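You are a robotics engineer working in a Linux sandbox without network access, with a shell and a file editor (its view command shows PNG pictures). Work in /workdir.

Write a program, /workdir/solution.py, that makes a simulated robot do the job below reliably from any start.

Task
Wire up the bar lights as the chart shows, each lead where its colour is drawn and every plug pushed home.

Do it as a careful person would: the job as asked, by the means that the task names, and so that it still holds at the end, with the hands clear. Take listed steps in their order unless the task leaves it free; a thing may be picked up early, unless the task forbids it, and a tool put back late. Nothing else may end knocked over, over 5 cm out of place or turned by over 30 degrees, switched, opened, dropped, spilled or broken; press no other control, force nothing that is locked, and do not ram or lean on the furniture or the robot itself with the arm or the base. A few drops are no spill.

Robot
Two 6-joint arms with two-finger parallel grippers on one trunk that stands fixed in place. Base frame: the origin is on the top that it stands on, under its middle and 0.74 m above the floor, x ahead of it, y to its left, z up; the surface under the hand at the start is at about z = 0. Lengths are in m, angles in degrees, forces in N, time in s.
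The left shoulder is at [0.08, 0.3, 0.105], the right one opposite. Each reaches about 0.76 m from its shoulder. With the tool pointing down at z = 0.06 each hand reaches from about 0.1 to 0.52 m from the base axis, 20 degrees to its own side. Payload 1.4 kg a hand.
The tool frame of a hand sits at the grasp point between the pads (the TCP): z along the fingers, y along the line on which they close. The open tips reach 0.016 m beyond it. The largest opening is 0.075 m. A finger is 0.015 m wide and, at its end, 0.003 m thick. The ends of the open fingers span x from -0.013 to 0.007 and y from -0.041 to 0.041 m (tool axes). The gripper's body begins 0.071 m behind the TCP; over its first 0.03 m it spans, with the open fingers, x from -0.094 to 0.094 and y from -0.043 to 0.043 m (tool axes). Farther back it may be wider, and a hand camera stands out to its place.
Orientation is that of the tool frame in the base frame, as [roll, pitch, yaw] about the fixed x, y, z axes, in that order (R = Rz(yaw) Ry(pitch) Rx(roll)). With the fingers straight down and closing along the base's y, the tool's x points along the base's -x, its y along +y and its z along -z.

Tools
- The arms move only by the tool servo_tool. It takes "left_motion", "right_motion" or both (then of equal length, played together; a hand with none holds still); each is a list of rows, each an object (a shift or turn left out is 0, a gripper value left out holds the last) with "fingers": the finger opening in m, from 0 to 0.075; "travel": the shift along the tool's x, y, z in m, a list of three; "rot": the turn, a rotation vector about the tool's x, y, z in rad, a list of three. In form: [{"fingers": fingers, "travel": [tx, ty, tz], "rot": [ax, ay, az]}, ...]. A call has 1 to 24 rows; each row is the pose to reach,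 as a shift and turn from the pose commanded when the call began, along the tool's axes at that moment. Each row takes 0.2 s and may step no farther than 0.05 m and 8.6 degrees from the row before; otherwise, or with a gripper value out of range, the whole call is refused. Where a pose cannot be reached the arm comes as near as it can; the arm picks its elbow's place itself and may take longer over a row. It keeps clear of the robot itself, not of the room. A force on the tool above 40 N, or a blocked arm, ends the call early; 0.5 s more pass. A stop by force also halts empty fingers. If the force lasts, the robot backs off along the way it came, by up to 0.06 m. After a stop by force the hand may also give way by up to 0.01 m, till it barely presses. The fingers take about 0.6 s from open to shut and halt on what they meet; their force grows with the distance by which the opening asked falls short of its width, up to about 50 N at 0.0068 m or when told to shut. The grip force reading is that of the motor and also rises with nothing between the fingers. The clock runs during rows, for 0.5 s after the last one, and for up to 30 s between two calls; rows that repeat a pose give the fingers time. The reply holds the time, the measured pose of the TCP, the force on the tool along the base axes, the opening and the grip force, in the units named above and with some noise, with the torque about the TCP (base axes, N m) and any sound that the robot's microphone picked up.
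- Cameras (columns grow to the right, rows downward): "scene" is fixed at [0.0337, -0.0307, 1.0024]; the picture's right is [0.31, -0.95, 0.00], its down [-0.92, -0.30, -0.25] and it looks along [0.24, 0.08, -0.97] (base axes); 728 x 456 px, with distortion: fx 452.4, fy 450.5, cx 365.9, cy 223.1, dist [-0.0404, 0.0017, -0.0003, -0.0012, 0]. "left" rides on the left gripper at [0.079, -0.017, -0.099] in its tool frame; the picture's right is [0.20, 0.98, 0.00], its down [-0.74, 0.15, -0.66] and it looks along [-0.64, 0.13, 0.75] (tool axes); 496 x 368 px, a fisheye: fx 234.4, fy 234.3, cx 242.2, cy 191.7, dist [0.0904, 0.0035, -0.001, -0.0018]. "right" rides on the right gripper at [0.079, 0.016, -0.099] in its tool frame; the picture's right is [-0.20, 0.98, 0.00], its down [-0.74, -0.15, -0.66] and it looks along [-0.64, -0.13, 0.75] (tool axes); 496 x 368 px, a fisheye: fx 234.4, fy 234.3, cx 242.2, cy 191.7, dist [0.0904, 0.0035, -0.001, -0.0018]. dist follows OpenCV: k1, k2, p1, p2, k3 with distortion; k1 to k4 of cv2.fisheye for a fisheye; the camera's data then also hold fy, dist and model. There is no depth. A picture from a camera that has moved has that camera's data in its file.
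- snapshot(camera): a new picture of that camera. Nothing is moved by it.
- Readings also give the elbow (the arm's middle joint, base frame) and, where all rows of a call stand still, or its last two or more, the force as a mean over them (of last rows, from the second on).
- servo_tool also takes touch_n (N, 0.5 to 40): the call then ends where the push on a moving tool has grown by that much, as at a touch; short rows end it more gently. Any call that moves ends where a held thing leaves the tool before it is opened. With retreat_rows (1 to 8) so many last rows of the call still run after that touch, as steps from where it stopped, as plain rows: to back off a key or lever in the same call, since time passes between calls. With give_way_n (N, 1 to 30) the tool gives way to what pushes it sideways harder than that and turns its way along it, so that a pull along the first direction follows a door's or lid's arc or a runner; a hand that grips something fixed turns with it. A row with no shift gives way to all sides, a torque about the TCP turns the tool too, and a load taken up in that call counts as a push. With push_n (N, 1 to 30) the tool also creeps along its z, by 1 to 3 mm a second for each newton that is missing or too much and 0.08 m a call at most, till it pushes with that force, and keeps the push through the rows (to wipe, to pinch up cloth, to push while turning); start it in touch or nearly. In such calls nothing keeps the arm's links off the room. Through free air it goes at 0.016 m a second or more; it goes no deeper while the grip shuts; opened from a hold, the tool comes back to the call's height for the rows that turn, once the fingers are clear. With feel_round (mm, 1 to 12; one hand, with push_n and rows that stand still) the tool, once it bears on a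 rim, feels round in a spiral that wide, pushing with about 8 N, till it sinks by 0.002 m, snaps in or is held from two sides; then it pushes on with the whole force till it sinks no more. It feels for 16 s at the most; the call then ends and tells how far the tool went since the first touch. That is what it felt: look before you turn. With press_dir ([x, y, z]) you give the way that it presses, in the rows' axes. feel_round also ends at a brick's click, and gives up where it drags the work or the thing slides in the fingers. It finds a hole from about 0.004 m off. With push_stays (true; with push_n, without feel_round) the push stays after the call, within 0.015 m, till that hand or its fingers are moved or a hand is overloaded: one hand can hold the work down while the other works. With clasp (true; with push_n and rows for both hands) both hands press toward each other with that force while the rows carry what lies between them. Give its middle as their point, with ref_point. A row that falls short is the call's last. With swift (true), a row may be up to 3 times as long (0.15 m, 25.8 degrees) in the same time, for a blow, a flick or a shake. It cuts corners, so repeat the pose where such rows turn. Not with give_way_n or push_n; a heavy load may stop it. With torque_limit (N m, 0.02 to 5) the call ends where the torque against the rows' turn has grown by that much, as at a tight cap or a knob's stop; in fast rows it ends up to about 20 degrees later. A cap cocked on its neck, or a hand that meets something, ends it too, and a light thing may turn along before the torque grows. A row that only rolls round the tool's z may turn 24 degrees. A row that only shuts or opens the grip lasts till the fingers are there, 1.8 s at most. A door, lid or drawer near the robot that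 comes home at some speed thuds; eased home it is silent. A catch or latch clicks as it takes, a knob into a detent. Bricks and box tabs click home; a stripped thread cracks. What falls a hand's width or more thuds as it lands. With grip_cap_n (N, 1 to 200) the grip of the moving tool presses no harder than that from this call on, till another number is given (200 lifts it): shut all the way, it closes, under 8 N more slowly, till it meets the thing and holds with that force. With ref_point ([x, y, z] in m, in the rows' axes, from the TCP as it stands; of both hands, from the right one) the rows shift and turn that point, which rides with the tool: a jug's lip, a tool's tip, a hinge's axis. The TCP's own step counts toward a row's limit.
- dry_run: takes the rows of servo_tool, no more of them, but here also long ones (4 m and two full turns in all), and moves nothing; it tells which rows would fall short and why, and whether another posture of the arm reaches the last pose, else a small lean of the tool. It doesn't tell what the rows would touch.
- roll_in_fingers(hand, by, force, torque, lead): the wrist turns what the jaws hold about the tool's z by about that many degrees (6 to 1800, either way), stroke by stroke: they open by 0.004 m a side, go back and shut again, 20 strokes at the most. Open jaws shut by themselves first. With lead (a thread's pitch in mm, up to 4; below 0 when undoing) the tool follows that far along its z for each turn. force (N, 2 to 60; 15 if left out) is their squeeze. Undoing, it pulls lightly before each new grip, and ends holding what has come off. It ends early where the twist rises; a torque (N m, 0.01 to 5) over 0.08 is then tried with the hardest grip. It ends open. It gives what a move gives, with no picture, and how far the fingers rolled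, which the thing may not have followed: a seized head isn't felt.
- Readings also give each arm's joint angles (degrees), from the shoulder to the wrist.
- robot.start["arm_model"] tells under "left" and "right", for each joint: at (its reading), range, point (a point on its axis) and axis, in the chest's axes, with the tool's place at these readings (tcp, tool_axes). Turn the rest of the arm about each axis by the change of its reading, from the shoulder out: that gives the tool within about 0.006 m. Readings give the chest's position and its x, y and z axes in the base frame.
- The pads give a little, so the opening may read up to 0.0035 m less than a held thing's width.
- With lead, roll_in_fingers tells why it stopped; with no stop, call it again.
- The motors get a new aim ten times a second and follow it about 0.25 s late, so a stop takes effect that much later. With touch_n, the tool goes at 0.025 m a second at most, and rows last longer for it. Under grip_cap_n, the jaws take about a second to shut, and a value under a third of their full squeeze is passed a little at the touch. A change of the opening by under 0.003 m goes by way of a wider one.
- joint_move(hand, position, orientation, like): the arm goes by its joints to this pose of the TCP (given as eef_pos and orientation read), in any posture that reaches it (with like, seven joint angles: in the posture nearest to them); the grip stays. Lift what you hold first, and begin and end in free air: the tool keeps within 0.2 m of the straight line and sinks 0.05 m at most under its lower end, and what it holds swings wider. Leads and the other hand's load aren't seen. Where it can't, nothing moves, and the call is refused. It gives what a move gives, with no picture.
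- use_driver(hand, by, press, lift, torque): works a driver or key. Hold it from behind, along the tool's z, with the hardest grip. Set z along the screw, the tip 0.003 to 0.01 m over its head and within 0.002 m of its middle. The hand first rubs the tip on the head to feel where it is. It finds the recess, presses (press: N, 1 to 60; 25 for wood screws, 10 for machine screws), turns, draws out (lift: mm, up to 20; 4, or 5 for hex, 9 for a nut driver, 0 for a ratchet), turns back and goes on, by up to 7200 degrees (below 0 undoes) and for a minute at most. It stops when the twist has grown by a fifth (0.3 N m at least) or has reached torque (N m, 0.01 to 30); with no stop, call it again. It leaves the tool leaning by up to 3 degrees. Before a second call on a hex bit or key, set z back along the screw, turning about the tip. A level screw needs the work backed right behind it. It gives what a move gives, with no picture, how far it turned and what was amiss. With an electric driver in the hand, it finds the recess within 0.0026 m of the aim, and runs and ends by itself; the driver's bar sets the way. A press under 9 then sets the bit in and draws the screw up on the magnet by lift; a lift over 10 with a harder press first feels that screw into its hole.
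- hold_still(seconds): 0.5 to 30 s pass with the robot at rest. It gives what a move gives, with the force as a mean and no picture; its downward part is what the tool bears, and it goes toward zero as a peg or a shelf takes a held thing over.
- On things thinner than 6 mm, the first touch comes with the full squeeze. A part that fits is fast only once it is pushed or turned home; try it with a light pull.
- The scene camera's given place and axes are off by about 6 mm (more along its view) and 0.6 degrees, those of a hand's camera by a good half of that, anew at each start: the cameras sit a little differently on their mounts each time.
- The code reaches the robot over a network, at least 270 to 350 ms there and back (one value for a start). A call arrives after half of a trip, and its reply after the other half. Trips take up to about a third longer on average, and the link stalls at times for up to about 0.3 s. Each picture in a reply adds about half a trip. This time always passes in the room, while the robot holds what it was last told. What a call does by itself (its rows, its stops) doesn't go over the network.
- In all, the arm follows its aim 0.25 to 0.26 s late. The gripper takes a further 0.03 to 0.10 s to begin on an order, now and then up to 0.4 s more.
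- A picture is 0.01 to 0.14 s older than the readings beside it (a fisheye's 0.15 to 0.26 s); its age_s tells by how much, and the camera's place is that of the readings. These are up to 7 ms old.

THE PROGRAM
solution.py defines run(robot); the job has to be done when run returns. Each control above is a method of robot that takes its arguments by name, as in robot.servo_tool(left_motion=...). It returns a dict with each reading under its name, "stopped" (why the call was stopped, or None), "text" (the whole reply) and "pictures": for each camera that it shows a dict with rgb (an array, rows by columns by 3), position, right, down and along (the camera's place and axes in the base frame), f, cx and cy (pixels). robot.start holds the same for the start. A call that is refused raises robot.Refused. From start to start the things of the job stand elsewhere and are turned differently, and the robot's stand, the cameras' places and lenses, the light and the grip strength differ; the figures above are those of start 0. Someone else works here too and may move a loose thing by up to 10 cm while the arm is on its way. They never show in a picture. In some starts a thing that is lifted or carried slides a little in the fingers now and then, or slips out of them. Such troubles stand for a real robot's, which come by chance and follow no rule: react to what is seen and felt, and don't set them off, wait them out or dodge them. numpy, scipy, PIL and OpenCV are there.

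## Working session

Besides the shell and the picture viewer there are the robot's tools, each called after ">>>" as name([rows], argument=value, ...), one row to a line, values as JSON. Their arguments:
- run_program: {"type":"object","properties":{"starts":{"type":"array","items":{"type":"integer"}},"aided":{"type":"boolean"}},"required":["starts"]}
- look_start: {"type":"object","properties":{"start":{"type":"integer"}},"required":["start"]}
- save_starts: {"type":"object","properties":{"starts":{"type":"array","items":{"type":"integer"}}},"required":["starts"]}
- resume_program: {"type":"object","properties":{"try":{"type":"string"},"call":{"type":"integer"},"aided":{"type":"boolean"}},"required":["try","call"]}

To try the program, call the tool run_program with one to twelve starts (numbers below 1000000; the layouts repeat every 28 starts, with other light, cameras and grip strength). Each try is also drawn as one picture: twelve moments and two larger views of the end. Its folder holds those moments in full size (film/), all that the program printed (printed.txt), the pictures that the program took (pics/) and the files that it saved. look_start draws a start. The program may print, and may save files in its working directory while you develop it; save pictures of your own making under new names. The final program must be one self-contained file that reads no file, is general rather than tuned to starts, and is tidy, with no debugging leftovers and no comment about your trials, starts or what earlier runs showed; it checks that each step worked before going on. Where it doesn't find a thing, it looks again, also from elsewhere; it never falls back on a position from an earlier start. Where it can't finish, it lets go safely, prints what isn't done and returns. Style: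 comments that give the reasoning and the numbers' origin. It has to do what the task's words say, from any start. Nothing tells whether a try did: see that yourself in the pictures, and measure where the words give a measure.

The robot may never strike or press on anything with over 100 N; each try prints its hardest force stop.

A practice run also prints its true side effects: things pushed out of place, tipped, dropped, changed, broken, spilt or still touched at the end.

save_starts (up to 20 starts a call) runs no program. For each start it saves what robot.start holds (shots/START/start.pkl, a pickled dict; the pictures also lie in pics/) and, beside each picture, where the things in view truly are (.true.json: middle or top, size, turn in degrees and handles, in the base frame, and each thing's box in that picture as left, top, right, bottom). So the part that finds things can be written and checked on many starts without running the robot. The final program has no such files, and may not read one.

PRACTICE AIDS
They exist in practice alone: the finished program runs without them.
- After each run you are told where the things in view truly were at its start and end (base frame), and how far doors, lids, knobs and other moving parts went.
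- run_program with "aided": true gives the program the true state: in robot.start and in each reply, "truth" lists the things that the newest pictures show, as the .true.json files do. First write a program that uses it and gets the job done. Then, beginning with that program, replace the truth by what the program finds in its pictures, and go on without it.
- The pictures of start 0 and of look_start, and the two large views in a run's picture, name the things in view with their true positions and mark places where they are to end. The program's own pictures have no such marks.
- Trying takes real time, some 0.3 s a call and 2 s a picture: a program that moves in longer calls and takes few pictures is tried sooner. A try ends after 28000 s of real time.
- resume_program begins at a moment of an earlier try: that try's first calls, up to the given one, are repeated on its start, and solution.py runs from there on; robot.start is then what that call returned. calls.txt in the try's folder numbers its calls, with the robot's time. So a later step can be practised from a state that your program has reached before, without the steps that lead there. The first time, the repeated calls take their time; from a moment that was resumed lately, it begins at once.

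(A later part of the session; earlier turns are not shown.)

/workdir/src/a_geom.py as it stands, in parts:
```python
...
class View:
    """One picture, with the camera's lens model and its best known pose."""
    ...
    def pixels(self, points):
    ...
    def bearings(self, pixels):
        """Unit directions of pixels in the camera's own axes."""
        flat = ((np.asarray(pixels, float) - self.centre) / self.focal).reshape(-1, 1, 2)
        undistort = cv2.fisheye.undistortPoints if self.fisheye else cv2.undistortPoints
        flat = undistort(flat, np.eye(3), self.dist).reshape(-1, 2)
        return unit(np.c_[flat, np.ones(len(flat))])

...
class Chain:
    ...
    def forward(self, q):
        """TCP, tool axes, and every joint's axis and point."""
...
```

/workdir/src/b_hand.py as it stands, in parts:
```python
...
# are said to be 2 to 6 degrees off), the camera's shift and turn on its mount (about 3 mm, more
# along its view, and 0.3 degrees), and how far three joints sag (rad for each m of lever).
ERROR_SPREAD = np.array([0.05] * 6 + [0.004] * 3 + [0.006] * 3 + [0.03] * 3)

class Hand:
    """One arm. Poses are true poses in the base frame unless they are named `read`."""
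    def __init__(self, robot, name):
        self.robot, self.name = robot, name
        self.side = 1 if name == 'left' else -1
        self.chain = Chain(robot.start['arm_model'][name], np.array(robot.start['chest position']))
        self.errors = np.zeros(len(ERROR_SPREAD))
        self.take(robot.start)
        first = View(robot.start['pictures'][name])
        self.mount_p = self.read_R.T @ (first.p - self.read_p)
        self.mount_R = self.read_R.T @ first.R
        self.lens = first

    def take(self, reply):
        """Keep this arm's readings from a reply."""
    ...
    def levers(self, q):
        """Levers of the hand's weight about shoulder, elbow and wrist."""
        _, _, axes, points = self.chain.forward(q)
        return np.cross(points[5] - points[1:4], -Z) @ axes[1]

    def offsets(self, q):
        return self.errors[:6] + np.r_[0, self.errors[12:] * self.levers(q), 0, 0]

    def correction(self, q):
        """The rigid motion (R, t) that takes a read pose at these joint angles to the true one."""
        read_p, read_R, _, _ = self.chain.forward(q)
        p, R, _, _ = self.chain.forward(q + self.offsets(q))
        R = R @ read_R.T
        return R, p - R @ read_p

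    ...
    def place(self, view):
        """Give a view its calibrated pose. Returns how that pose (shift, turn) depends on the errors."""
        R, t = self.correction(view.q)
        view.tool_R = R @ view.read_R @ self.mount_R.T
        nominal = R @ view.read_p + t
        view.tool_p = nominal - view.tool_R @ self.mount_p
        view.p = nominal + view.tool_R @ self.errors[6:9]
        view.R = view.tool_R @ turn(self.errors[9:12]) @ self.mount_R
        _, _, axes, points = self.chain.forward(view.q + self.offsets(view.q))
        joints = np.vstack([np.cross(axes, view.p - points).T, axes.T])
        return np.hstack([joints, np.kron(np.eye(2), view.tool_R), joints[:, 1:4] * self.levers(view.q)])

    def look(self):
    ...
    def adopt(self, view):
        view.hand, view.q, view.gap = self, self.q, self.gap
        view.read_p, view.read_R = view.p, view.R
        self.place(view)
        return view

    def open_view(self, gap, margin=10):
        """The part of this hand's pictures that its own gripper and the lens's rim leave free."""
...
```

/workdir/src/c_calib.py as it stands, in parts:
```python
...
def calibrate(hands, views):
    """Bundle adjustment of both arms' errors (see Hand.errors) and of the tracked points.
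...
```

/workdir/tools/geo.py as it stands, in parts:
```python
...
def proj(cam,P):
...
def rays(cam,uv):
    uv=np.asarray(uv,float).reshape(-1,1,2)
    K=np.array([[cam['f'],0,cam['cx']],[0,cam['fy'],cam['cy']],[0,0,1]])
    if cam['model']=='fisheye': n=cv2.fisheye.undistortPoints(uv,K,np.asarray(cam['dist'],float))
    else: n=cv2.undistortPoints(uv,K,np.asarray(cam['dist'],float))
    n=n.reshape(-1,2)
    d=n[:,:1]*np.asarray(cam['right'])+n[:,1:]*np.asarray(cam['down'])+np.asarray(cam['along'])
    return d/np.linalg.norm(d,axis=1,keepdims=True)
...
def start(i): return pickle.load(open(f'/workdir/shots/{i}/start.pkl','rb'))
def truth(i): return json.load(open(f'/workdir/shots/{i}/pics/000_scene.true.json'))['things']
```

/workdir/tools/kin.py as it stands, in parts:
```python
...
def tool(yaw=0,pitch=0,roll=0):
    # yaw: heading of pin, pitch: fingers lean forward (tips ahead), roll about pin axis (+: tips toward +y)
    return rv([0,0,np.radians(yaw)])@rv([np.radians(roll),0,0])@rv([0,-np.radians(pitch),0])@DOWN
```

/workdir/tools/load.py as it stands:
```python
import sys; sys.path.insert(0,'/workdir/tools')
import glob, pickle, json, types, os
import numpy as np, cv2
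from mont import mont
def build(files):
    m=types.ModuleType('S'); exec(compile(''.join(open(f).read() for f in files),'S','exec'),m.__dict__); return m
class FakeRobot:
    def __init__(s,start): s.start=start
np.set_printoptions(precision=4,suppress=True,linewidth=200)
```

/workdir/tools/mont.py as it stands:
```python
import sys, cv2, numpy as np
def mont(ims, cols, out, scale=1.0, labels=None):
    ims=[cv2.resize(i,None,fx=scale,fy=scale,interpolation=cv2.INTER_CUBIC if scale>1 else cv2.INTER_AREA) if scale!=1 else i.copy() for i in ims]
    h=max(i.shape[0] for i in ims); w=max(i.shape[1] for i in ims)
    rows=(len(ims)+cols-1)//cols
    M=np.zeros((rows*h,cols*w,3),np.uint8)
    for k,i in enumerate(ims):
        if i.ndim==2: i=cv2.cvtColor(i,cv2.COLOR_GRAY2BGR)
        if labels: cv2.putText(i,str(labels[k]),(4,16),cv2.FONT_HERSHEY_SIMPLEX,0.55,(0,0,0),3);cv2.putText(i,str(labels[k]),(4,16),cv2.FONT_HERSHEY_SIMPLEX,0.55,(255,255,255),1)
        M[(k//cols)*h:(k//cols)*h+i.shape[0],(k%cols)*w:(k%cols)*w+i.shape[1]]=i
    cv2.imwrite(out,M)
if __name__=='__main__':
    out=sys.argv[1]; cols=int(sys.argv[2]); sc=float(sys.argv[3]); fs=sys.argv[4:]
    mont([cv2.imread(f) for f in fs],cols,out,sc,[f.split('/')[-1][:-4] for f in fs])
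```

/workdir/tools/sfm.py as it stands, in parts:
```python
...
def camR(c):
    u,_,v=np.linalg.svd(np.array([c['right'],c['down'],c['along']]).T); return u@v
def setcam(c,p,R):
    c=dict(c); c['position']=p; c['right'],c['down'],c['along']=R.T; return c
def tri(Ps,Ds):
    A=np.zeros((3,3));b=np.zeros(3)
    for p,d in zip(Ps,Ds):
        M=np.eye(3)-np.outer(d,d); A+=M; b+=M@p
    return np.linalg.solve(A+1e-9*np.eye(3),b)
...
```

View /workdir/v/a.png

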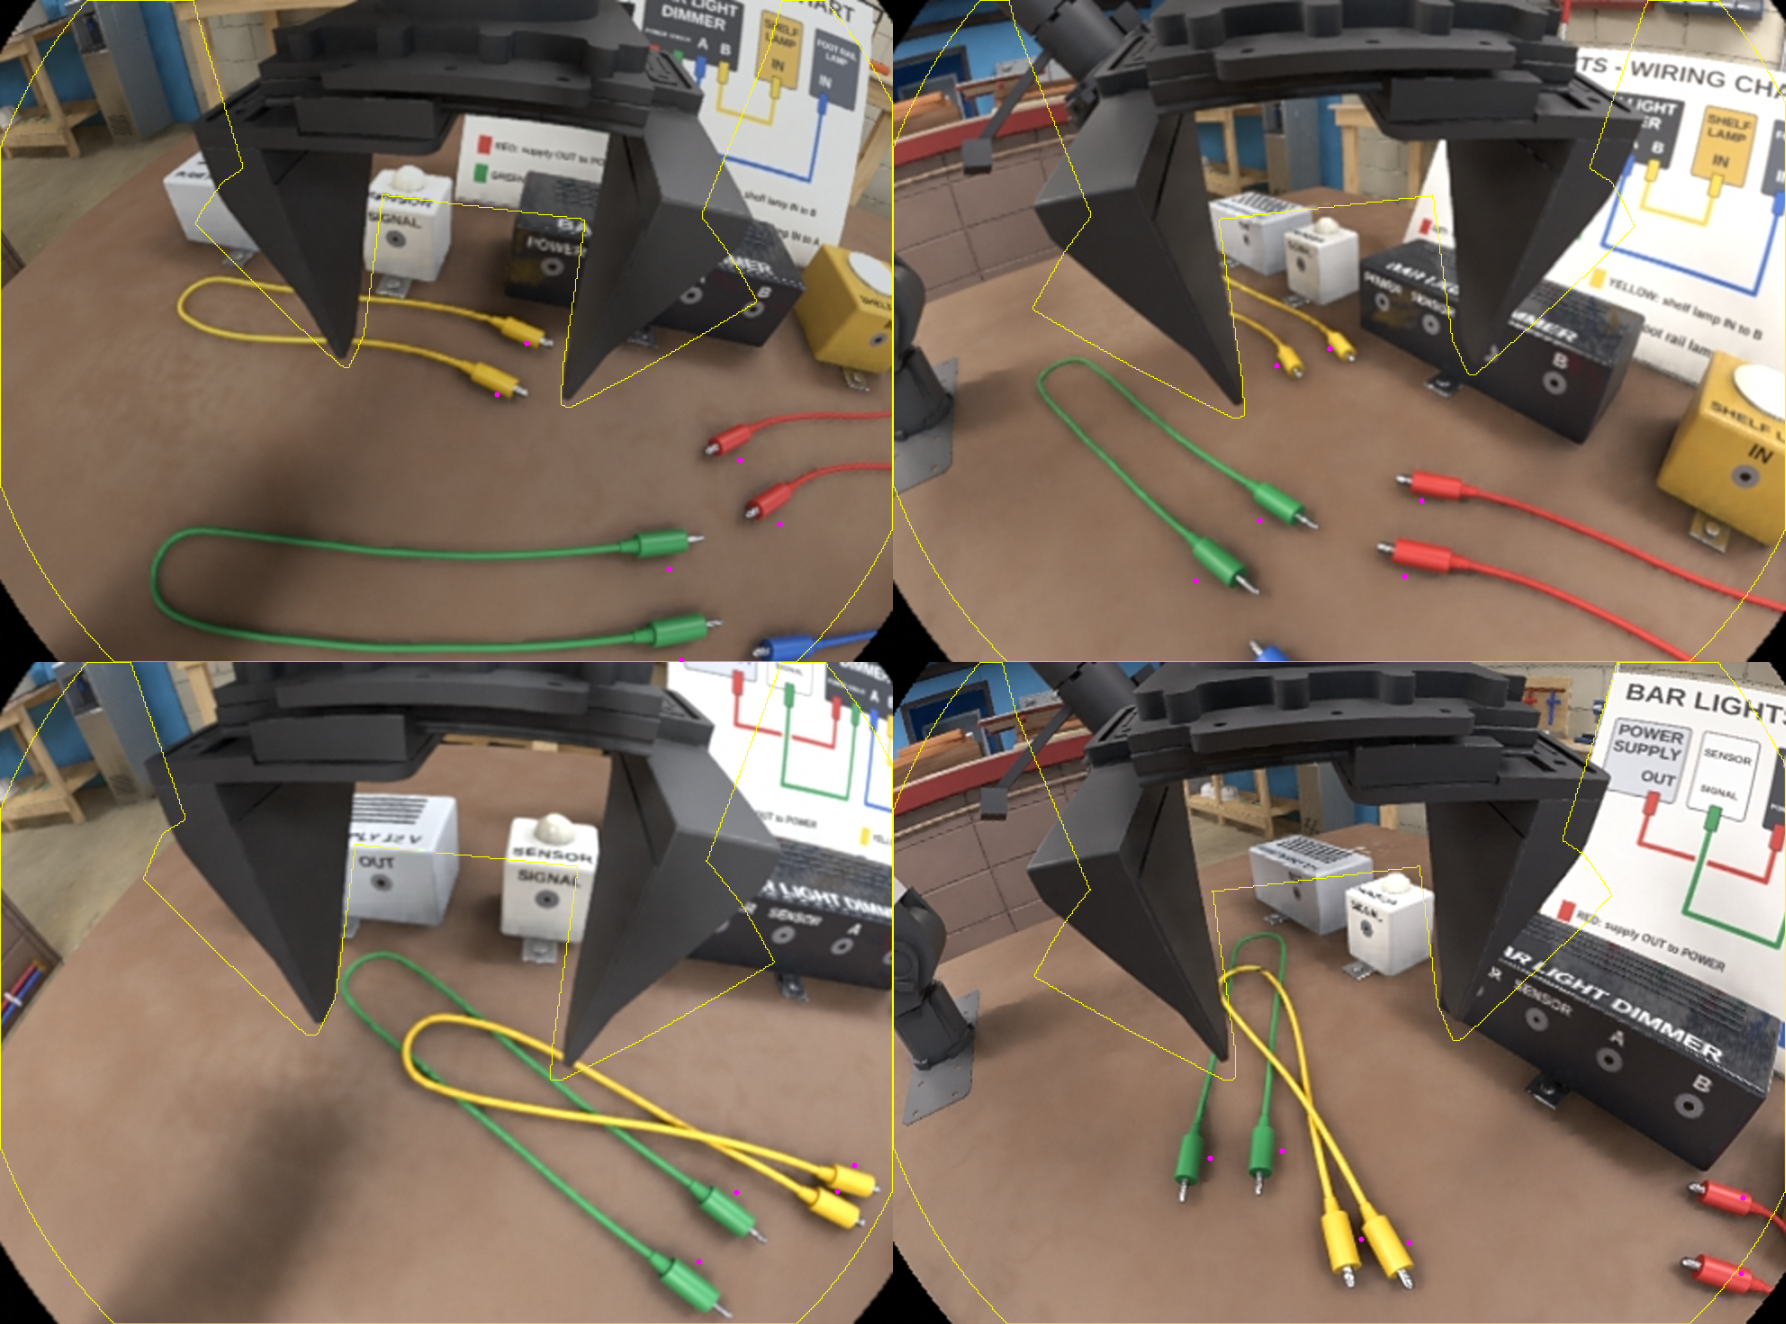

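```bash
cd /workdir; cat > /tmp/d.py <<'E'
import sys; sys.path.insert(0,'/workdir/tools')
from sfm import *
from scipy import ndimage
np.set_printoptions(precision=2,suppress=True,linewidth=200)
def masks(rgb):
    r,g,b=np.moveaxis(rgb.astype(float)+8,-1,0)
    return dict(red=(r>1.9*g)&(r>1.9*b),green=(g>1.25*r)&(g>1.15*b),blue=(b>1.5*r)&(b>1.2*g),yellow=(g>2*b)&(r>2*b)&(g>0.65*r))
for run in ('005_start0','005_start1'):
  D=pickle.load(open(f'runs/{run}/log.pkl','rb')); L=D['log'][:34]
  T,P,R,X=pickle.load(open(f'/tmp/{run}.pkl','rb'))
  tr=[t for t in truth(int(run[-1])) if 'plug' in t['name']]
  Ms=[masks(l['pic']['rgb']) for l in L]
  est=np.array([t['centre'] for t in tr]); tru=est.copy()
  sh=np.zeros(3)
  for it in range(3):
    for k,t in enumerate(tr):
        Ps=[];Ds=[]
        for i,l in enumerate(L):
            c=setcam(l['pic'],P[i],R[i]); uv=proj(c,est[k]); d=np.linalg.norm(est[k]-P[i])
            if not(25<uv[0]<470 and 20<uv[1]<170) or d>0.3: continue
            s=234/d; dt=ndimage.distance_transform_edt(Ms[i][t['name'].split()[0]]); core=dt>0.0042*s
            lab,n=ndimage.label(core)
            if n==0: continue
            cs=np.array(ndimage.center_of_mass(core,lab,range(1,n+1)))[:,::-1]; dd=np.linalg.norm(cs-uv,axis=1)/s
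            if dd.min()<(0.022 if it==0 else 0.004): Ps.append(P[i]); Ds.append(rays(c,cs[dd.argmin()])[0])
        if len(Ps)>=2: est[k]=tri(Ps,Ds)
        if it==2: print(t['name'],len(Ps),(est[k]-tru[k])*1000)
    if it==0:
        a=est-est.mean(0)
  ok=np.linalg.norm(est-tru,axis=1)>1e-6
  def f(z): return (((est[ok]-[.3,0,0])@rv(z[3:6]).T)*(1+z[6])+[.3,0,0]+z[:3]-tru[ok]).ravel()*1000
  s=least_squares(f,np.zeros(7),loss='soft_l1'); z=s.x; print('sim',z[:3]*1000,np.degrees(z[3:6]),round(z[6],4),'res',f(z).reshape(-1,3).T)
  Pt=((P-[.3,0,0])@rv(z[3:6]).T)*(1+z[6])+[.3,0,0]+z[:3]; Rt_=rv(z[3:6])@R
  pickle.dump((Pt,Rt_),open(f'/tmp/true_{run}.pkl','wb'))
  for i in (0,2,4,6,14,17,19,21,23,31):
    l=L[i];h=l['cam'];Rr=rpy(l['read'][h+'_orientation']); dR=Rt_[i]@camR(l['pic']).T
    tcp=Pt[i]+dR@(np.array(l['read'][h+'_eef_pos'])-l['pic']['position'])
    print(i,h,'cam',(Pt[i]-l['pic']['position'])*1000,'tcp',(tcp-l['read'][h+'_eef_pos'])*1000,np.degrees(lg(dR)))
E
python3 /tmp/d.py
```

```text
red plug 6 [-3.64 -3.11 -3.7 ]
red plug 12 [-4.18 -3.9  -5.19]
green plug 2 [-3.06  1.52 -1.23]
green plug 5 [-3.82  1.38 -2.34]
yellow plug 14 [-3.55 -1.46 -6.21]
yellow plug 15 [-3.46 -1.14 -9.05]
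blue plug 2 [-1.67 -3.29  3.1 ]
blue plug 2 [-2.72 -3.22  0.89]
sim [3.42 2.26 3.12] [ 0.29 -2.67 -0.22] -0.0034 res [[-0.63 -1.2   0.44 -0.44  0.03  0.    1.6   0.45]
 [-0.73 -1.75  3.95  3.61  0.09  0.29 -0.41 -0.52]
 [-0.27  0.16 -1.09 -0.09  0.58 -0.22  0.39  0.29]]
0 left cam [-1.29 -7.34  3.06] tcp [-0.28 -5.82  7.43] [-1.87 -2.29  1.23]
2 left cam [-7.   -9.84  1.13] tcp [-6.34 -9.02  3.85] [-2.82 -1.64  1.19]
4 left cam [-8.62 -8.21 -1.55] tcp [-5.02 -8.23  1.75] [-1.43 -1.06  1.56]
6 left cam [-2.77 -8.79 -0.81] tcp [ 0.55 -8.52  1.92] [-1.07 -2.16  1.52]
14 left cam [-6.98 -8.33  1.17] tcp [-6.07 -7.59  3.88] [-2.58 -1.66  1.32]
17 right cam [-1.04  7.29 -1.42] tcp [0.7  3.15 7.7 ] [ 0.26 -4.28 -1.99]
19 right cam [-2.63 14.59 -0.5 ] tcp [-1.11 12.42  6.16] [ 3.28 -3.6  -1.92]
21 right cam [-12.6   18.15  -6.99] tcp [-5.33 18.89  0.84] [ 2.29 -3.79 -1.77]
23 right cam [ -3.45  10.72 -12.73] tcp [ 3.74 10.4  -6.61] [ 0.93 -4.41 -1.33]
31 right cam [-2.37 12.27 -0.33] tcp [-0.17 10.53  6.4 ] [ 2.94 -3.68 -1.91]
red plug 13 [-7.34  5.46 13.59]
red plug 11 [-7.29  4.08 14.28]
green plug 4 [0.21 3.77 7.56]
green plug 4 [-0.85  4.48  8.47]
yellow plug 4 [-0.85  5.68  8.55]
yellow plug 3 [-4.02  6.83  7.35]
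blue plug 0 [0. 0. 0.]
blue plug 2 [-2.35  4.47  6.2 ]
sim [ 0.71 -3.92 -9.96] [-0.36  2.64  1.06] 0.0163 res [[-0.47 -0.   -0.   -0.1   1.24 -1.51  0.71]
 [ 0.04 -0.31 -0.67  0.39  0.6   1.74 -2.6 ]
 [ 1.03 -0.37  0.55 -0.09  0.2  -1.54 -0.13]]
0 left cam [ 8.77 -8.98 -8.15] tcp [  4.89  -6.21 -18.49] [-0.93  4.81  1.63]
2 left cam [18.19  7.11 -8.72] tcp [ 15.1   12.83 -15.2 ] [3.12 3.64 1.72]
4 left cam [ 8.2  -2.48 -6.56] tcp [  5.     3.14 -14.46] [2.7  3.93 1.7 ]
6 left cam [14.71 -1.55 -6.37] tcp [  6.47   3.88 -11.44] [1.73 4.32 1.8 ]
14 left cam [17.64  8.61 -8.55] tcp [ 13.55  14.89 -15.21] [3.04 3.87 1.78]
17 right cam [ 5.92 -7.17  1.49] tcp [6.3  1.46 0.1 ] [-0.36  0.69  4.2 ]
19 right cam [ 0.45 -9.28 -2.33] tcp [-0.14 -2.58 -6.18] [-1.75  2.01  3.76]
21 right cam [10.16 -3.31 -2.17] tcp [ 2.51  0.63 -3.97] [-0.19  1.44  3.96]
23 right cam [ 4.81 -6.3   0.75] tcp [ 2.87 -0.15 -1.35] [0.85 1.45 3.46]
31 right cam [ -1.09 -12.22  -3.57] tcp [-2.04 -5.83 -7.48] [-1.49  2.1   3.8 ]
```

```bash
cd /workdir; cat > /tmp/b.py <<'E'
import sys; sys.path.insert(0,'/workdir/tools')
from sfm import *
np.set_printoptions(precision=2,suppress=True,linewidth=200)
for run in ('005_start0','005_start1'):
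  D=pickle.load(open(f'runs/{run}/log.pkl','rb')); L=D['log'][:34]
  P,R=pickle.load(open(f'/tmp/true_{run}.pkl','rb'))
  A={h:Arm(D['start'],h) for h in ('left','right')}
  pre=[]
  for l in L:
    h=l['cam']; q=np.radians(l['read'][h+'_joint angles'])[J]; p,Rt,Jm,Pj=A[h].fk(q,True)
    ax=Jm[3:].T; c=np.array(l['pic']['position'])
    Jc=np.vstack([np.cross(ax,c-Pj).T,ax.T])
    ms=[(1.0,(Pj[1]+Pj[2])/2,2),(1.0,(Pj[2]+Pj[3])/2,3),(0.4,Pj[3],3),(0.4,Pj[4],4),(0.9,Pj[5],6)]
    tau=np.array([sum(ax[j]@np.cross(x-Pj[j],[0,0,-9.8*m]) for m,x,k in ms if k>j) for j in range(6)])
    pre.append((h,q,Rt,Jc,tau,c,camR(l['pic']),p,Pj[0]))
  for mode in ('mount+comp','mount+comp+bt','mount+comp+bt+br','mount+comp+br','mount+comp+gain'):
    def res(z,show=False):
        out=[]
        for i,(h,q,Rt,Jc,tau,c,Rc,p,b0) in enumerate(pre):
            w=z[7:37] if h=='left' else z[37:67]
            dq=w[:6].copy()
            if 'comp' in mode: dq+=w[12:18]*tau
            if 'gain' in mode: dq+=w[18:24]*(q-A[h].q0)
            d=Jc@dq
            if 'mount' in mode: d=d+np.r_[Rt@w[6:9],Rt@w[9:12]]
            if 'bt' in mode: d[:3]+=w[24:27]
            if 'br' in mode: d+=np.r_[np.cross(w[27:30],c-b0),w[27:30]]
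            Rg=rv(z[3:6]); pp=(Rg@(P[i]-[.3,0,0]))*(1+z[6])+[.3,0,0]+z[:3]; RR=Rg@R[i]
            out.append(np.r_[(c+d[:3]-pp)*1000,np.degrees(lg(rv(d[3:])@Rc@RR.T))*4])
        if show: return np.array(out)
        pr=np.r_[[1/0.0005]*3,[1/0.004]*3,1/0.005,np.tile(np.r_[[1/0.06]*6,[1/0.005]*3,[1/0.007]*3,[1/0.02]*6,[1/0.05]*6,[1/0.02]*3,[1/0.03]*3],2)]
        return np.r_[np.ravel(out),z*pr*0.5]
    s=least_squares(res,np.zeros(67)); e=res(s.x,True); e[:,3:]/=4
    print(run,mode,round(s.cost,1),'rms',np.sqrt((e**2).mean(0)),'sim',s.x[:3]*1000,np.degrees(s.x[3:6]),round(s.x[6],4))
    for w in (s.x[7:37],s.x[37:67]): print('    off',np.degrees(w[:6]),'mount',w[6:9]*1000,'comp',np.degrees(w[13:17]),'gain' if 'gain' in mode else '',w[18:24]*100 if 'gain' in mode else '','bt',w[24:27]*1000,np.degrees(w[27:30]))
E
python3 /tmp/b.py
```

```text
005_start0 mount+comp 59.3 rms [0.65 0.64 0.71 0.11 0.11 0.14] sim [ 5.41  2.1  -0.81] [-0.27  1.06  1.17] 0.0037
    off [-0.1  -0.65  1.45 -2.74 -0.23  2.99] mount [-1.81  0.96 -6.93] comp [ 0.07 -0.03  0.55 -0.36]   bt [ 0.  0. -0.] [-0.  0. -0.]
    off [ 1.48 -1.26  3.33 -4.75  1.06  1.99] mount [-7.58  1.49 -1.73] comp [ 0.08 -0.28  0.74  0.43]   bt [0. 0. 0.] [0. 0. 0.]
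005_start0 mount+comp+bt 17.2 rms [0.29 0.42 0.32 0.08 0.07 0.12] sim [ 0.01 -0.   -0.01] [-0.22  0.8   0.04] 0.0142
    off [ 0.75  0.07 -0.33 -2.6  -0.18  2.67] mount [-0.15  0.85 -4.54] comp [ 0.05  0.12  0.36 -0.13]   bt [-4.48  3.89  4.72] [0. 0. 0.]
    off [-0.08 -0.01 -0.18 -4.58  1.02  1.58] mount [-6.73  2.25  0.92] comp [0.04 0.11 0.35 0.33]   bt [-18.7    0.19   4.34] [0. 0. 0.]
005_start0 mount+comp+bt+br 12.6 rms [0.28 0.41 0.31 0.06 0.05 0.1 ] sim [ 0.02 -0.   -0.  ] [-0.05  0.04  0.05] 0.0168
    off [ 0.52  0.44 -0.17 -2.56 -0.11  2.52] mount [ 0.11  0.67 -4.62] comp [0.06 0.07 0.27 0.48]   bt [-5.95  3.36  2.37] [-0.15 -1.05 -0.13]
    off [-0.07  0.1  -0.28 -4.49  1.22  1.46] mount [-6.72  2.49  0.72] comp [0.06 0.1  0.26 0.64]   bt [-20.45   0.04   0.3 ] [ 0.47 -0.74 -0.02]
005_start0 mount+comp+br 58.9 rms [0.62 0.65 0.71 0.12 0.11 0.14] sim [ 5.56  2.08 -0.56] [-0.36  0.85  1.17] 0.0038
    off [-0.09 -0.6   1.47 -2.9  -0.24  2.98] mount [-1.59  0.99 -6.43] comp [ 0.07 -0.01  0.58 -0.18]   bt [0. 0. 0.] [-0.13 -0.29  0.02]
    off [ 1.18 -1.24  3.39 -4.79  1.04  1.99] mount [-7.5   1.49 -1.66] comp [ 0.08 -0.28  0.76  0.46]   bt [-0. -0.  0.] [-0.1  -0.24  0.3 ]
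005_start0 mount+comp+gain 53.7 rms [0.59 0.59 0.56 0.11 0.12 0.14] sim [ 5.38  1.9  -0.34] [-0.2   1.07  1.08] 0.0023
    off [ 0.05 -2.38  2.52 -2.89 -0.12  2.93] mount [-1.94  0.53 -7.54] comp [ 0.24 -0.18  0.38  0.06] gain [-0.36 -3.13 -0.95 -0.72  0.04  0.01] bt [-0.  0. -0.] [-0.  0.  0.]
    off [ 1.31 -3.97  4.89 -4.93  1.08  1.97] mount [-8.15  1.99 -1.87] comp [ 0.34 -0.47  0.86 -0.04] gain [ 0.21 -3.91 -0.56 -0.24 -0.39  0.39] bt [0. 0. 0.] [0. 0. 0.]
005_start1 mount+comp 69.0 rms [0.75 0.93 0.49 0.1  0.12 0.08] sim [-5.    5.8  -0.44] [ 0.25 -0.34  0.39] 0.0145
    off [-2.    0.56 -2.7   4.11 -0.69  0.41] mount [-8.01 -2.89  8.95] comp [ 0.02  0.5  -0.07  0.99]   bt [-0.  0. -0.] [0. 0. 0.]
    off [ 0.79  0.18 -0.31  0.71 -1.75 -3.12] mount [-0.82 -3.68 -0.28] comp [ 0.1  -0.03 -0.13  0.63]   bt [0. 0. 0.] [0. 0. 0.]
005_start1 mount+comp+bt 14.8 rms [0.35 0.46 0.32 0.08 0.08 0.07] sim [-0.01  0.01 -0.  ] [ 0.39 -0.07 -0.11] 0.0105
    off [-1.15 -0.3   0.43  3.93 -0.53  0.7 ] mount [-7.73 -2.42  7.01] comp [0.07 0.11 0.32 1.25]   bt [13.7  -5.35 -0.34] [0. 0. 0.]
    off [ 0.52  0.21 -0.78 -0.23 -1.93 -2.83] mount [-1.07 -1.89 -0.15] comp [0.09 0.19 0.18 0.29]   bt [ 4.55 -6.78  3.12] [0. 0. 0.]
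005_start1 mount+comp+bt+br 11.0 rms [0.35 0.39 0.29 0.05 0.05 0.08] sim [-0.01  0.01 -0.  ] [ 0.03  0.04 -0.09] 0.0089
    off [-0.87 -0.69  0.13  3.91 -0.51  0.8 ] mount [-7.91 -2.39  7.07] comp [0.07 0.17 0.39 0.65]   bt [13.68 -4.73 -1.65] [-0.13  0.47  0.22]
    off [ 0.41  0.39 -0.32 -0.33 -2.19 -2.77] mount [-0.97 -2.09 -0.08] comp [0.06 0.13 0.29 0.37]   bt [ 5.82 -6.47  5.29] [-0.55 -0.14  0.1 ]
005_start1 mount+comp+br 59.3 rms [0.75 0.8  0.48 0.09 0.1  0.07] sim [-4.59  5.05  0.12] [-0.01 -0.86  0.27] 0.015
    off [-1.42  0.09 -3.04  3.84 -0.44  0.42] mount [-7.69 -2.97 10.08] comp [ 0.05  0.6  -0.02  0.72]   bt [ 0. -0. -0.] [-0.3  -0.1   0.36]
    off [ 0.43  0.83  0.17  0.57 -2.04 -3.17] mount [-0.38 -3.64 -0.1 ] comp [ 0.07 -0.1  -0.1   1.35]   bt [-0.  0.  0.] [-0.21 -1.17  0.11]
005_start1 mount+comp+gain 61.1 rms [0.65 0.85 0.52 0.1  0.1  0.13] sim [-4.79  4.81 -0.09] [ 0.23 -0.33  0.34] 0.0121
    off [-1.57  3.82 -5.41  4.42 -0.63  0.56] mount [-8.1  -2.9   9.42] comp [-0.3   0.9  -0.58  0.06] gain [-0.91  4.21 -0.   -0.74 -1.52 -0.05] bt [0. 0. 0.] [-0. -0.  0.]
    off [ 0.64 -2.87  1.7   0.43 -1.68 -3.19] mount [-1.   -3.34 -0.68] comp [ 0.39 -0.29 -0.17  0.11] gain [ 0.03 -4.72 -0.94 -0.61 -0.28 -0.04] bt [0. 0. 0.] [0. 0. 0.]
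```

```bash
cd /workdir; python3 - <<'E'
s=open('src/b_hand.py').read()
s=s.replace("""# along its view, and 0.3 degrees), and how far three joints sag (rad for each m of lever).
ERROR_SPREAD = np.array([0.05] * 6 + [0.004] * 3 + [0.006] * 3 + [0.03] * 3)""","""# along its view, and 0.3 degrees), how far three joints sag (rad for each m of lever), and the
# TCP's error in the start posture ("some millimetres").
ERROR_SPREAD = np.array([0.04] * 6 + [0.004] * 3 + [0.006] * 3 + [0.02] * 3 + [0.006] * 3)""")
s=s.replace("self.errors[12:] * self.levers(q), 0, 0]","self.errors[12:15] * self.levers(q), 0, 0]")
s=s.replace("""        self.take(robot.start)
""","""        self.take(robot.start)
        # How the errors would move the TCP in the start posture; that part is taken out again.
        self.at_start = self.joint_effect(self.q, self.read_p)[:3]
""")
s=s.replace("""    def correction(self, q):""","""    def joint_effect(self, q, point):
        \"\"\"How the joint offsets and sags shift and turn something that rides with the tool.\"\"\"
        _, _, axes, points = self.chain.forward(q + self.offsets(q))
        joints = np.vstack([np.cross(axes, point - points).T, axes.T])
        return np.hstack([joints, np.zeros((6, 6)), joints[:, 1:4] * self.levers(q), np.zeros((6, 3))])

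    def correction(self, q):""")
s=s.replace("return R, p - R @ read_p","return R, p - R @ read_p + self.errors[15:] - self.at_start @ self.errors")
s=s.replace("""        _, _, axes, points = self.chain.forward(view.q + self.offsets(view.q))
        joints = np.vstack([np.cross(axes, view.p - points).T, axes.T])
        return np.hstack([joints, np.kron(np.eye(2), view.tool_R), joints[:, 1:4] * self.levers(view.q)])
""","""        effect = self.joint_effect(view.q, view.p)
        effect[:3] -= self.at_start
        effect[:, 6:12] = np.kron(np.eye(2), view.tool_R)
        effect[:3, 15:] = np.eye(3)
        return effect
""")
open('src/b_hand.py','w').write(s)
E
cat > src/0_const.py <<'E'
FINGER = np.array([[0.007, 0, 0.016], [-0.008, 0, 0.016], [0.007, 0.003, 0.016], [-0.008, 0.003, 0.016],
                   [0.003, 0, -0.069], [0.003, 0.026, -0.052], [0.003, 0.02, -0.069], [-0.063, 0, -0.042], [-0.063,0,-0.069]])
PALM = np.array([[x, y, z] for x in (0.002, -0.09) for y in (-0.048, 0.048) for z in (-0.069, -0.25)])
E
cat > /tmp/c.py <<'E'
import sys; sys.path.insert(0,'/workdir/tools')
from load import *; import time
S=build(['src/a_geom.py','src/0_const.py','src/b_hand.py','src/c_calib.py'])
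ims=[]
for run in ('005_start0','005_start1'):
  D=pickle.load(open(f'runs/{run}/log.pkl','rb')); L=D['log'][:34]
  for sub in ([0,2,4,6,7,11,15],range(17)):
    rb=FakeRobot(D['start']); H=[S.Hand(rb,'left'),S.Hand(rb,'right')]
    V=[]
    for i,l in enumerate(L):
        h=H[l['cam']=='right']; h.take(l['read']); V.append(h.adopt(S.View(l['pic'])))
    t=time.time(); print(run,S.calibrate(H,[v for i,v in enumerate(V) if i%17 in sub]),time.time()-t)
    for h in H: print('  ',np.degrees(h.errors[:6]).round(2),(h.errors[6:9]*1000).round(1),np.degrees(h.errors[9:12]).round(2),h.errors[12:].round(4))
    if len(sub)==17: pickle.dump([h.errors for h in H],open(f'/tmp/err_{run}.pkl','wb'))
  for i in (2,17+2):
    v=V[i]; v.hand.place(v); k=4
    st=np.median([w.rgb for w in V if w.hand is v.hand],axis=0)
    im=cv2.resize((255*(st[...,::-1]/255)**0.6).astype(np.uint8),None,fx=k,fy=k,interpolation=cv2.INTER_CUBIC)
    for s in (1,-1):
        P=(S.FINGER*[1,s,1]+[0,s*v.gap/2,0])@v.tool_R.T+v.tool_p
        for u in v.pixels(P): cv2.circle(im,tuple(((u+.5)*k-.5).round().astype(int)),3,(255,0,255),-1)
    ims.append(im[110*k:330*k,60*k:430*k][::-1,::-1])
mont(ims,2,'v/a.png',0.6)
E
python3 /tmp/c.py
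```

```text
005_start0 0.8809020436927414 5.697564125061035
   [-0.23  0.65 -0.81 -2.39 -0.16  2.28] [ 1.6 -0.4 -4.8] [ 0.21 -0.02  0.07] [0.0221 0.0181 0.0105 0.0003 0.0022 0.0017]
   [ 0.28  0.23 -0.97 -3.67  1.05  1.41] [-6.5  2.  -0.4] [ 0.36  0.21 -0.1 ] [ 0.018   0.0051  0.0071 -0.0003 -0.0022 -0.0017]
005_start0 0.8496154475535919 24.688960552215576
   [ 0.13  0.45  0.05 -2.52 -0.17  2.95] [-0.5  0.2 -7.7] [ 0.15 -0.07  0.25] [ 0.0163  0.0127  0.0114  0.0003 -0.0006  0.0004]
   [ 0.58 -0.31  0.61 -4.63  1.07  1.87] [-7.3  1.7 -0.9] [ 0.25  0.26 -0.29] [ 0.0202  0.0101  0.0098 -0.0003  0.0006 -0.0004]
005_start1 0.8882978723404256 3.614624261856079
   [-0.16 -0.4   0.23  4.29 -0.53  0.66] [-9.4 -4.4  3.4] [-0.27 -0.16  0.08] [ 0.0362  0.0194  0.0143 -0.0003  0.0013  0.0002]
   [-0.68  0.39 -0.19  0.18 -2.26 -2.96] [-1.6 -1.5 -3.1] [ 0.2  -0.19 -0.08] [ 0.0326  0.0073  0.0071  0.0003 -0.0013 -0.0002]
005_start1 0.8569780853517878 12.235504388809204
   [-0.06 -0.94  1.32  3.49 -0.63  0.74] [-9.9 -4.4  3.3] [-0.4  -0.18  0.11] [ 0.042   0.0207  0.0191 -0.0004  0.0003  0.0002]
   [-0.64  0.19  0.62 -0.33 -2.22 -2.76] [-1.2 -1.5 -3.5] [ 0.21 -0.24 -0.15] [ 0.0329 -0.0003  0.0018  0.0004 -0.0003 -0.0003]
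```

View /workdir/v/a.png

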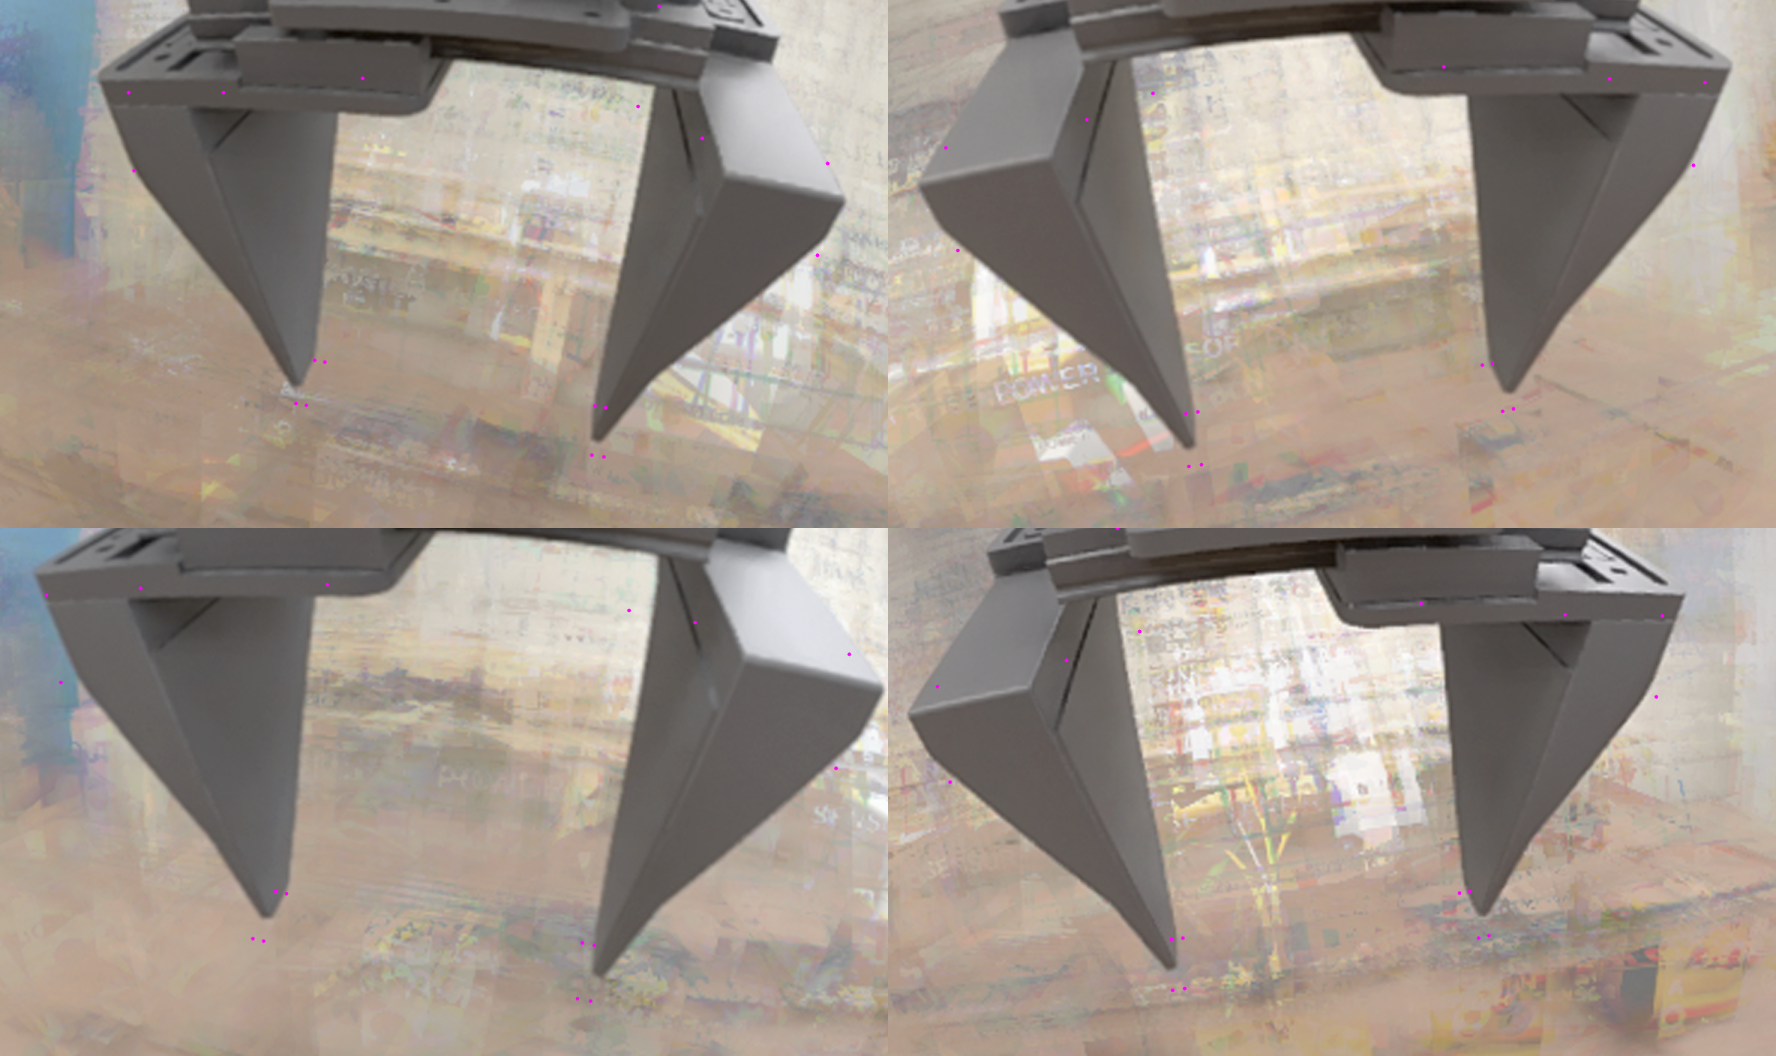

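```bash
cd /workdir; cat > /tmp/e.py <<'E'
import sys; sys.path.insert(0,'/workdir/tools')
from load import *; import geo
from scipy import ndimage
S=build(['src/a_geom.py','src/0_const.py','src/b_hand.py','src/c_calib.py'])
def tip(grey,guess):
    u,v=guess.round().astype(int); k=4
    w=cv2.resize(grey[v-22:v+22,u-22:u+22].astype(np.float32),None,fx=k,fy=k,interpolation=cv2.INTER_CUBIC)
    lo,hi=np.percentile(w[-40:],10),np.median(w[:100])
    lab,n=ndimage.label(w<(lo+hi)/2)
    ids=lab[-1][lab[-1]>0]
    if len(ids)==0: return None,0
    m=lab==np.bincount(ids).argmax(); r,c=np.nonzero(m); top=r.min()
    return np.array([u-22+(c[r<top+2*k].mean()+.5)/k-.5,v-22+top/k-.5]),(hi-lo)/hi if top>4 and m.mean()<0.25 else 0
out={}
for i in range(40):
    st=geo.start(i); rb=FakeRobot(st)
    for h in ('left','right'):
        H=S.Hand(rb,h); L=H.lens; L.p,L.R=H.mount_p,H.mount_R
        g=cv2.cvtColor(L.rgb,cv2.COLOR_RGB2GRAY)
        for s in (1,-1):
            P=np.array([0.002,s*0.039,0.015]); u,c=tip(g,L.pixels(P))
            if c>0.35: out.setdefault((h,s),[]).append(u-L.pixels(P)); 
        if i<3: print(h,H.mount_p,L.focal,L.centre,L.rgb.shape)
for k,v in out.items():
    v=np.array(v); print(k,len(v),np.median(v,0),1.48*np.median(abs(v-np.median(v,0)),0))
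for run in ('005_start0','005_start1'):
    D=pickle.load(open(f'runs/{run}/log.pkl','rb')); L=D['log'][:34]; E=pickle.load(open(f'/tmp/err_{run}.pkl','rb'))
    for h,e in zip(('left','right'),E):
        H=S.Hand(FakeRobot(D['start']),h); H.errors=e; H.open_view(0.075)
        g=np.mean([cv2.cvtColor(l['pic']['rgb'],cv2.COLOR_RGB2GRAY) for l in L if l['cam']==h],0)
        us=[tip(g,H.lens.pixels(np.array([0.002,s*0.039,0.015])))[0] for s in (1,-1)]
        d=H.lens.bearings(np.array(us))@H.lens.R.T
        t=np.linalg.lstsq(np.c_[d[0],-d[1]],[0,0.078,0],rcond=None)[0]
        print(run,h,(H.lens.p+d[0]*t[0])*1000,(H.lens.p+d[1]*t[1])*1000)
print(set((geo.start(i)['pictures']['left']['rgb'].shape,geo.start(i)['pictures']['left']['model'],geo.start(i)['pictures']['scene']['model']) for i in range(40)))
print([ (round(geo.start(i)['pictures']['left']['f']),round(geo.start(i)['pictures']['right']['f'])) for i in range(40)])
E
python3 /tmp/e.py
```

```text
left [ 0.0795 -0.0157 -0.0993] [234.4 234.3] [242.2 191.7] (368, 496, 3)
right [ 0.0792  0.0171 -0.1007] [234.4 234.3] [242.2 191.7] (368, 496, 3)
left [ 0.0781 -0.0171 -0.0995] [234.4 234.3] [242.2 191.7] (368, 496, 3)
right [ 0.078   0.0158 -0.1009] [234.4 234.3] [242.2 191.7] (368, 496, 3)
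left [ 0.0782 -0.0157 -0.0992] [234.4 234.3] [242.2 191.7] (368, 496, 3)
right [ 0.0789  0.0172 -0.1008] [234.4 234.3] [242.2 191.7] (368, 496, 3)
('left', -1) 12 [-1.5296 -7.9672] [6.8643 3.0253]
('left', 1) 22 [ 1.6501 -4.7034] [3.9406 2.5213]
('right', 1) 19 [-0.0088 -6.9977] [2.8607 2.7584]
('right', -1) 4 [-1.5471 -1.5295] [4.273 1.112]
005_start0 left [ 5.0963 40.0007 10.9382] [  5.6889 -37.993   11.3062]
005_start0 right [ 5.597  39.3802 10.574 ] [  5.4554 -38.6194  10.4903]
005_start1 left [ 3.6227 36.6687 10.8962] [  3.6779 -41.3313  10.9295]
005_start1 right [ 5.0628 39.7048 10.1162] [  4.6044 -38.2914   9.8284]
{((368, 496, 3), 'fisheye', 'radial')}
[(234, 234), (234, 234), (234, 234), (234, 234), (234, 234), (234, 234), (234, 234), (234, 234), (234, 234), (234, 234), (234, 234), (234, 234), (234, 234), (234, 234), (234, 234), (234, 234), (234, 234), (234, 234), (234, 234), (234, 234), (234, 234), (234, 234), (234, 234), (234, 234), (234, 234), (234, 234), (234, 234), (234, 234), (234, 234), (234, 234), (234, 234), (234, 234), (234, 234), (234, 234), (234, 234), (234, 234), (234, 234), (234, 234), (234, 234), (234, 234)]
```

```bash
cd /workdir; cat > /tmp/e.py <<'E'
import sys; sys.path.insert(0,'/workdir/tools')
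from load import *; import geo
from scipy import ndimage
S=build(['src/a_geom.py','src/0_const.py','src/b_hand.py','src/c_calib.py'])
def tip(grey,guess):
    u,v=guess.round().astype(int); k=4
    w=cv2.resize(grey[v-20:v+24,u-22:u+22].astype(np.float32),None,fx=k,fy=k,interpolation=cv2.INTER_CUBIC)
    lo=np.percentile(w[-30:],12); thr=lo*1.35+4
    for it in range(2):
        lab,n=ndimage.label(w<thr)
        ids=lab[-1][lab[-1]>0]
        if len(ids)==0: return None,0,w
        m=lab==np.bincount(ids).argmax(); r,c=np.nonzero(m); top=r.min(); cc=int(c[r<top+2*k].mean())
        if top<16 or m.mean()>0.25: return None,0,w
        hi=w[top-14:top-8,max(cc-8,0):cc+8].mean(); thr=(lo+hi)/2
    return np.array([u-22+(c[r<top+2*k].mean()+.5)/k-.5,v-20+top/k-.5]),(hi-lo)/hi,w
out=[];ims=[]
for i in range(40):
    st=geo.start(i); rb=FakeRobot(st)
    for h in ('left','right'):
        H=S.Hand(rb,h); L=H.lens; L.p,L.R=H.mount_p,H.mount_R
        g=L.rgb[...,0]; us=[]
        for s in (1,-1):
            P=np.array([0.007,s*0.039,0.015]); u,c,w=tip(g,L.pixels(P))
            if c>0.3 and abs(u-L.pixels(P)).max()<14: us.append(u)
        if len(us)==2:
            d=L.bearings(np.array(us))@L.R.T
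            t=np.linalg.lstsq(np.c_[d[0],-d[1]],[0,0.078,0],rcond=None)[0]
            a,b=L.p+d[0]*t[0],L.p+d[1]*t[1]
            if np.linalg.norm(a-b-[0,0.078,0])<0.002: out.append((a+b)*500)
out=np.array(out); print(len(out),np.median(out,0),out.mean(0),out.std(0))
E
python3 /tmp/e.py
```

```text
10 [ 5.9716  0.0881 16.7082] [ 5.059  -0.1166 17.0514] [3.2434 2.3311 2.1751]
```

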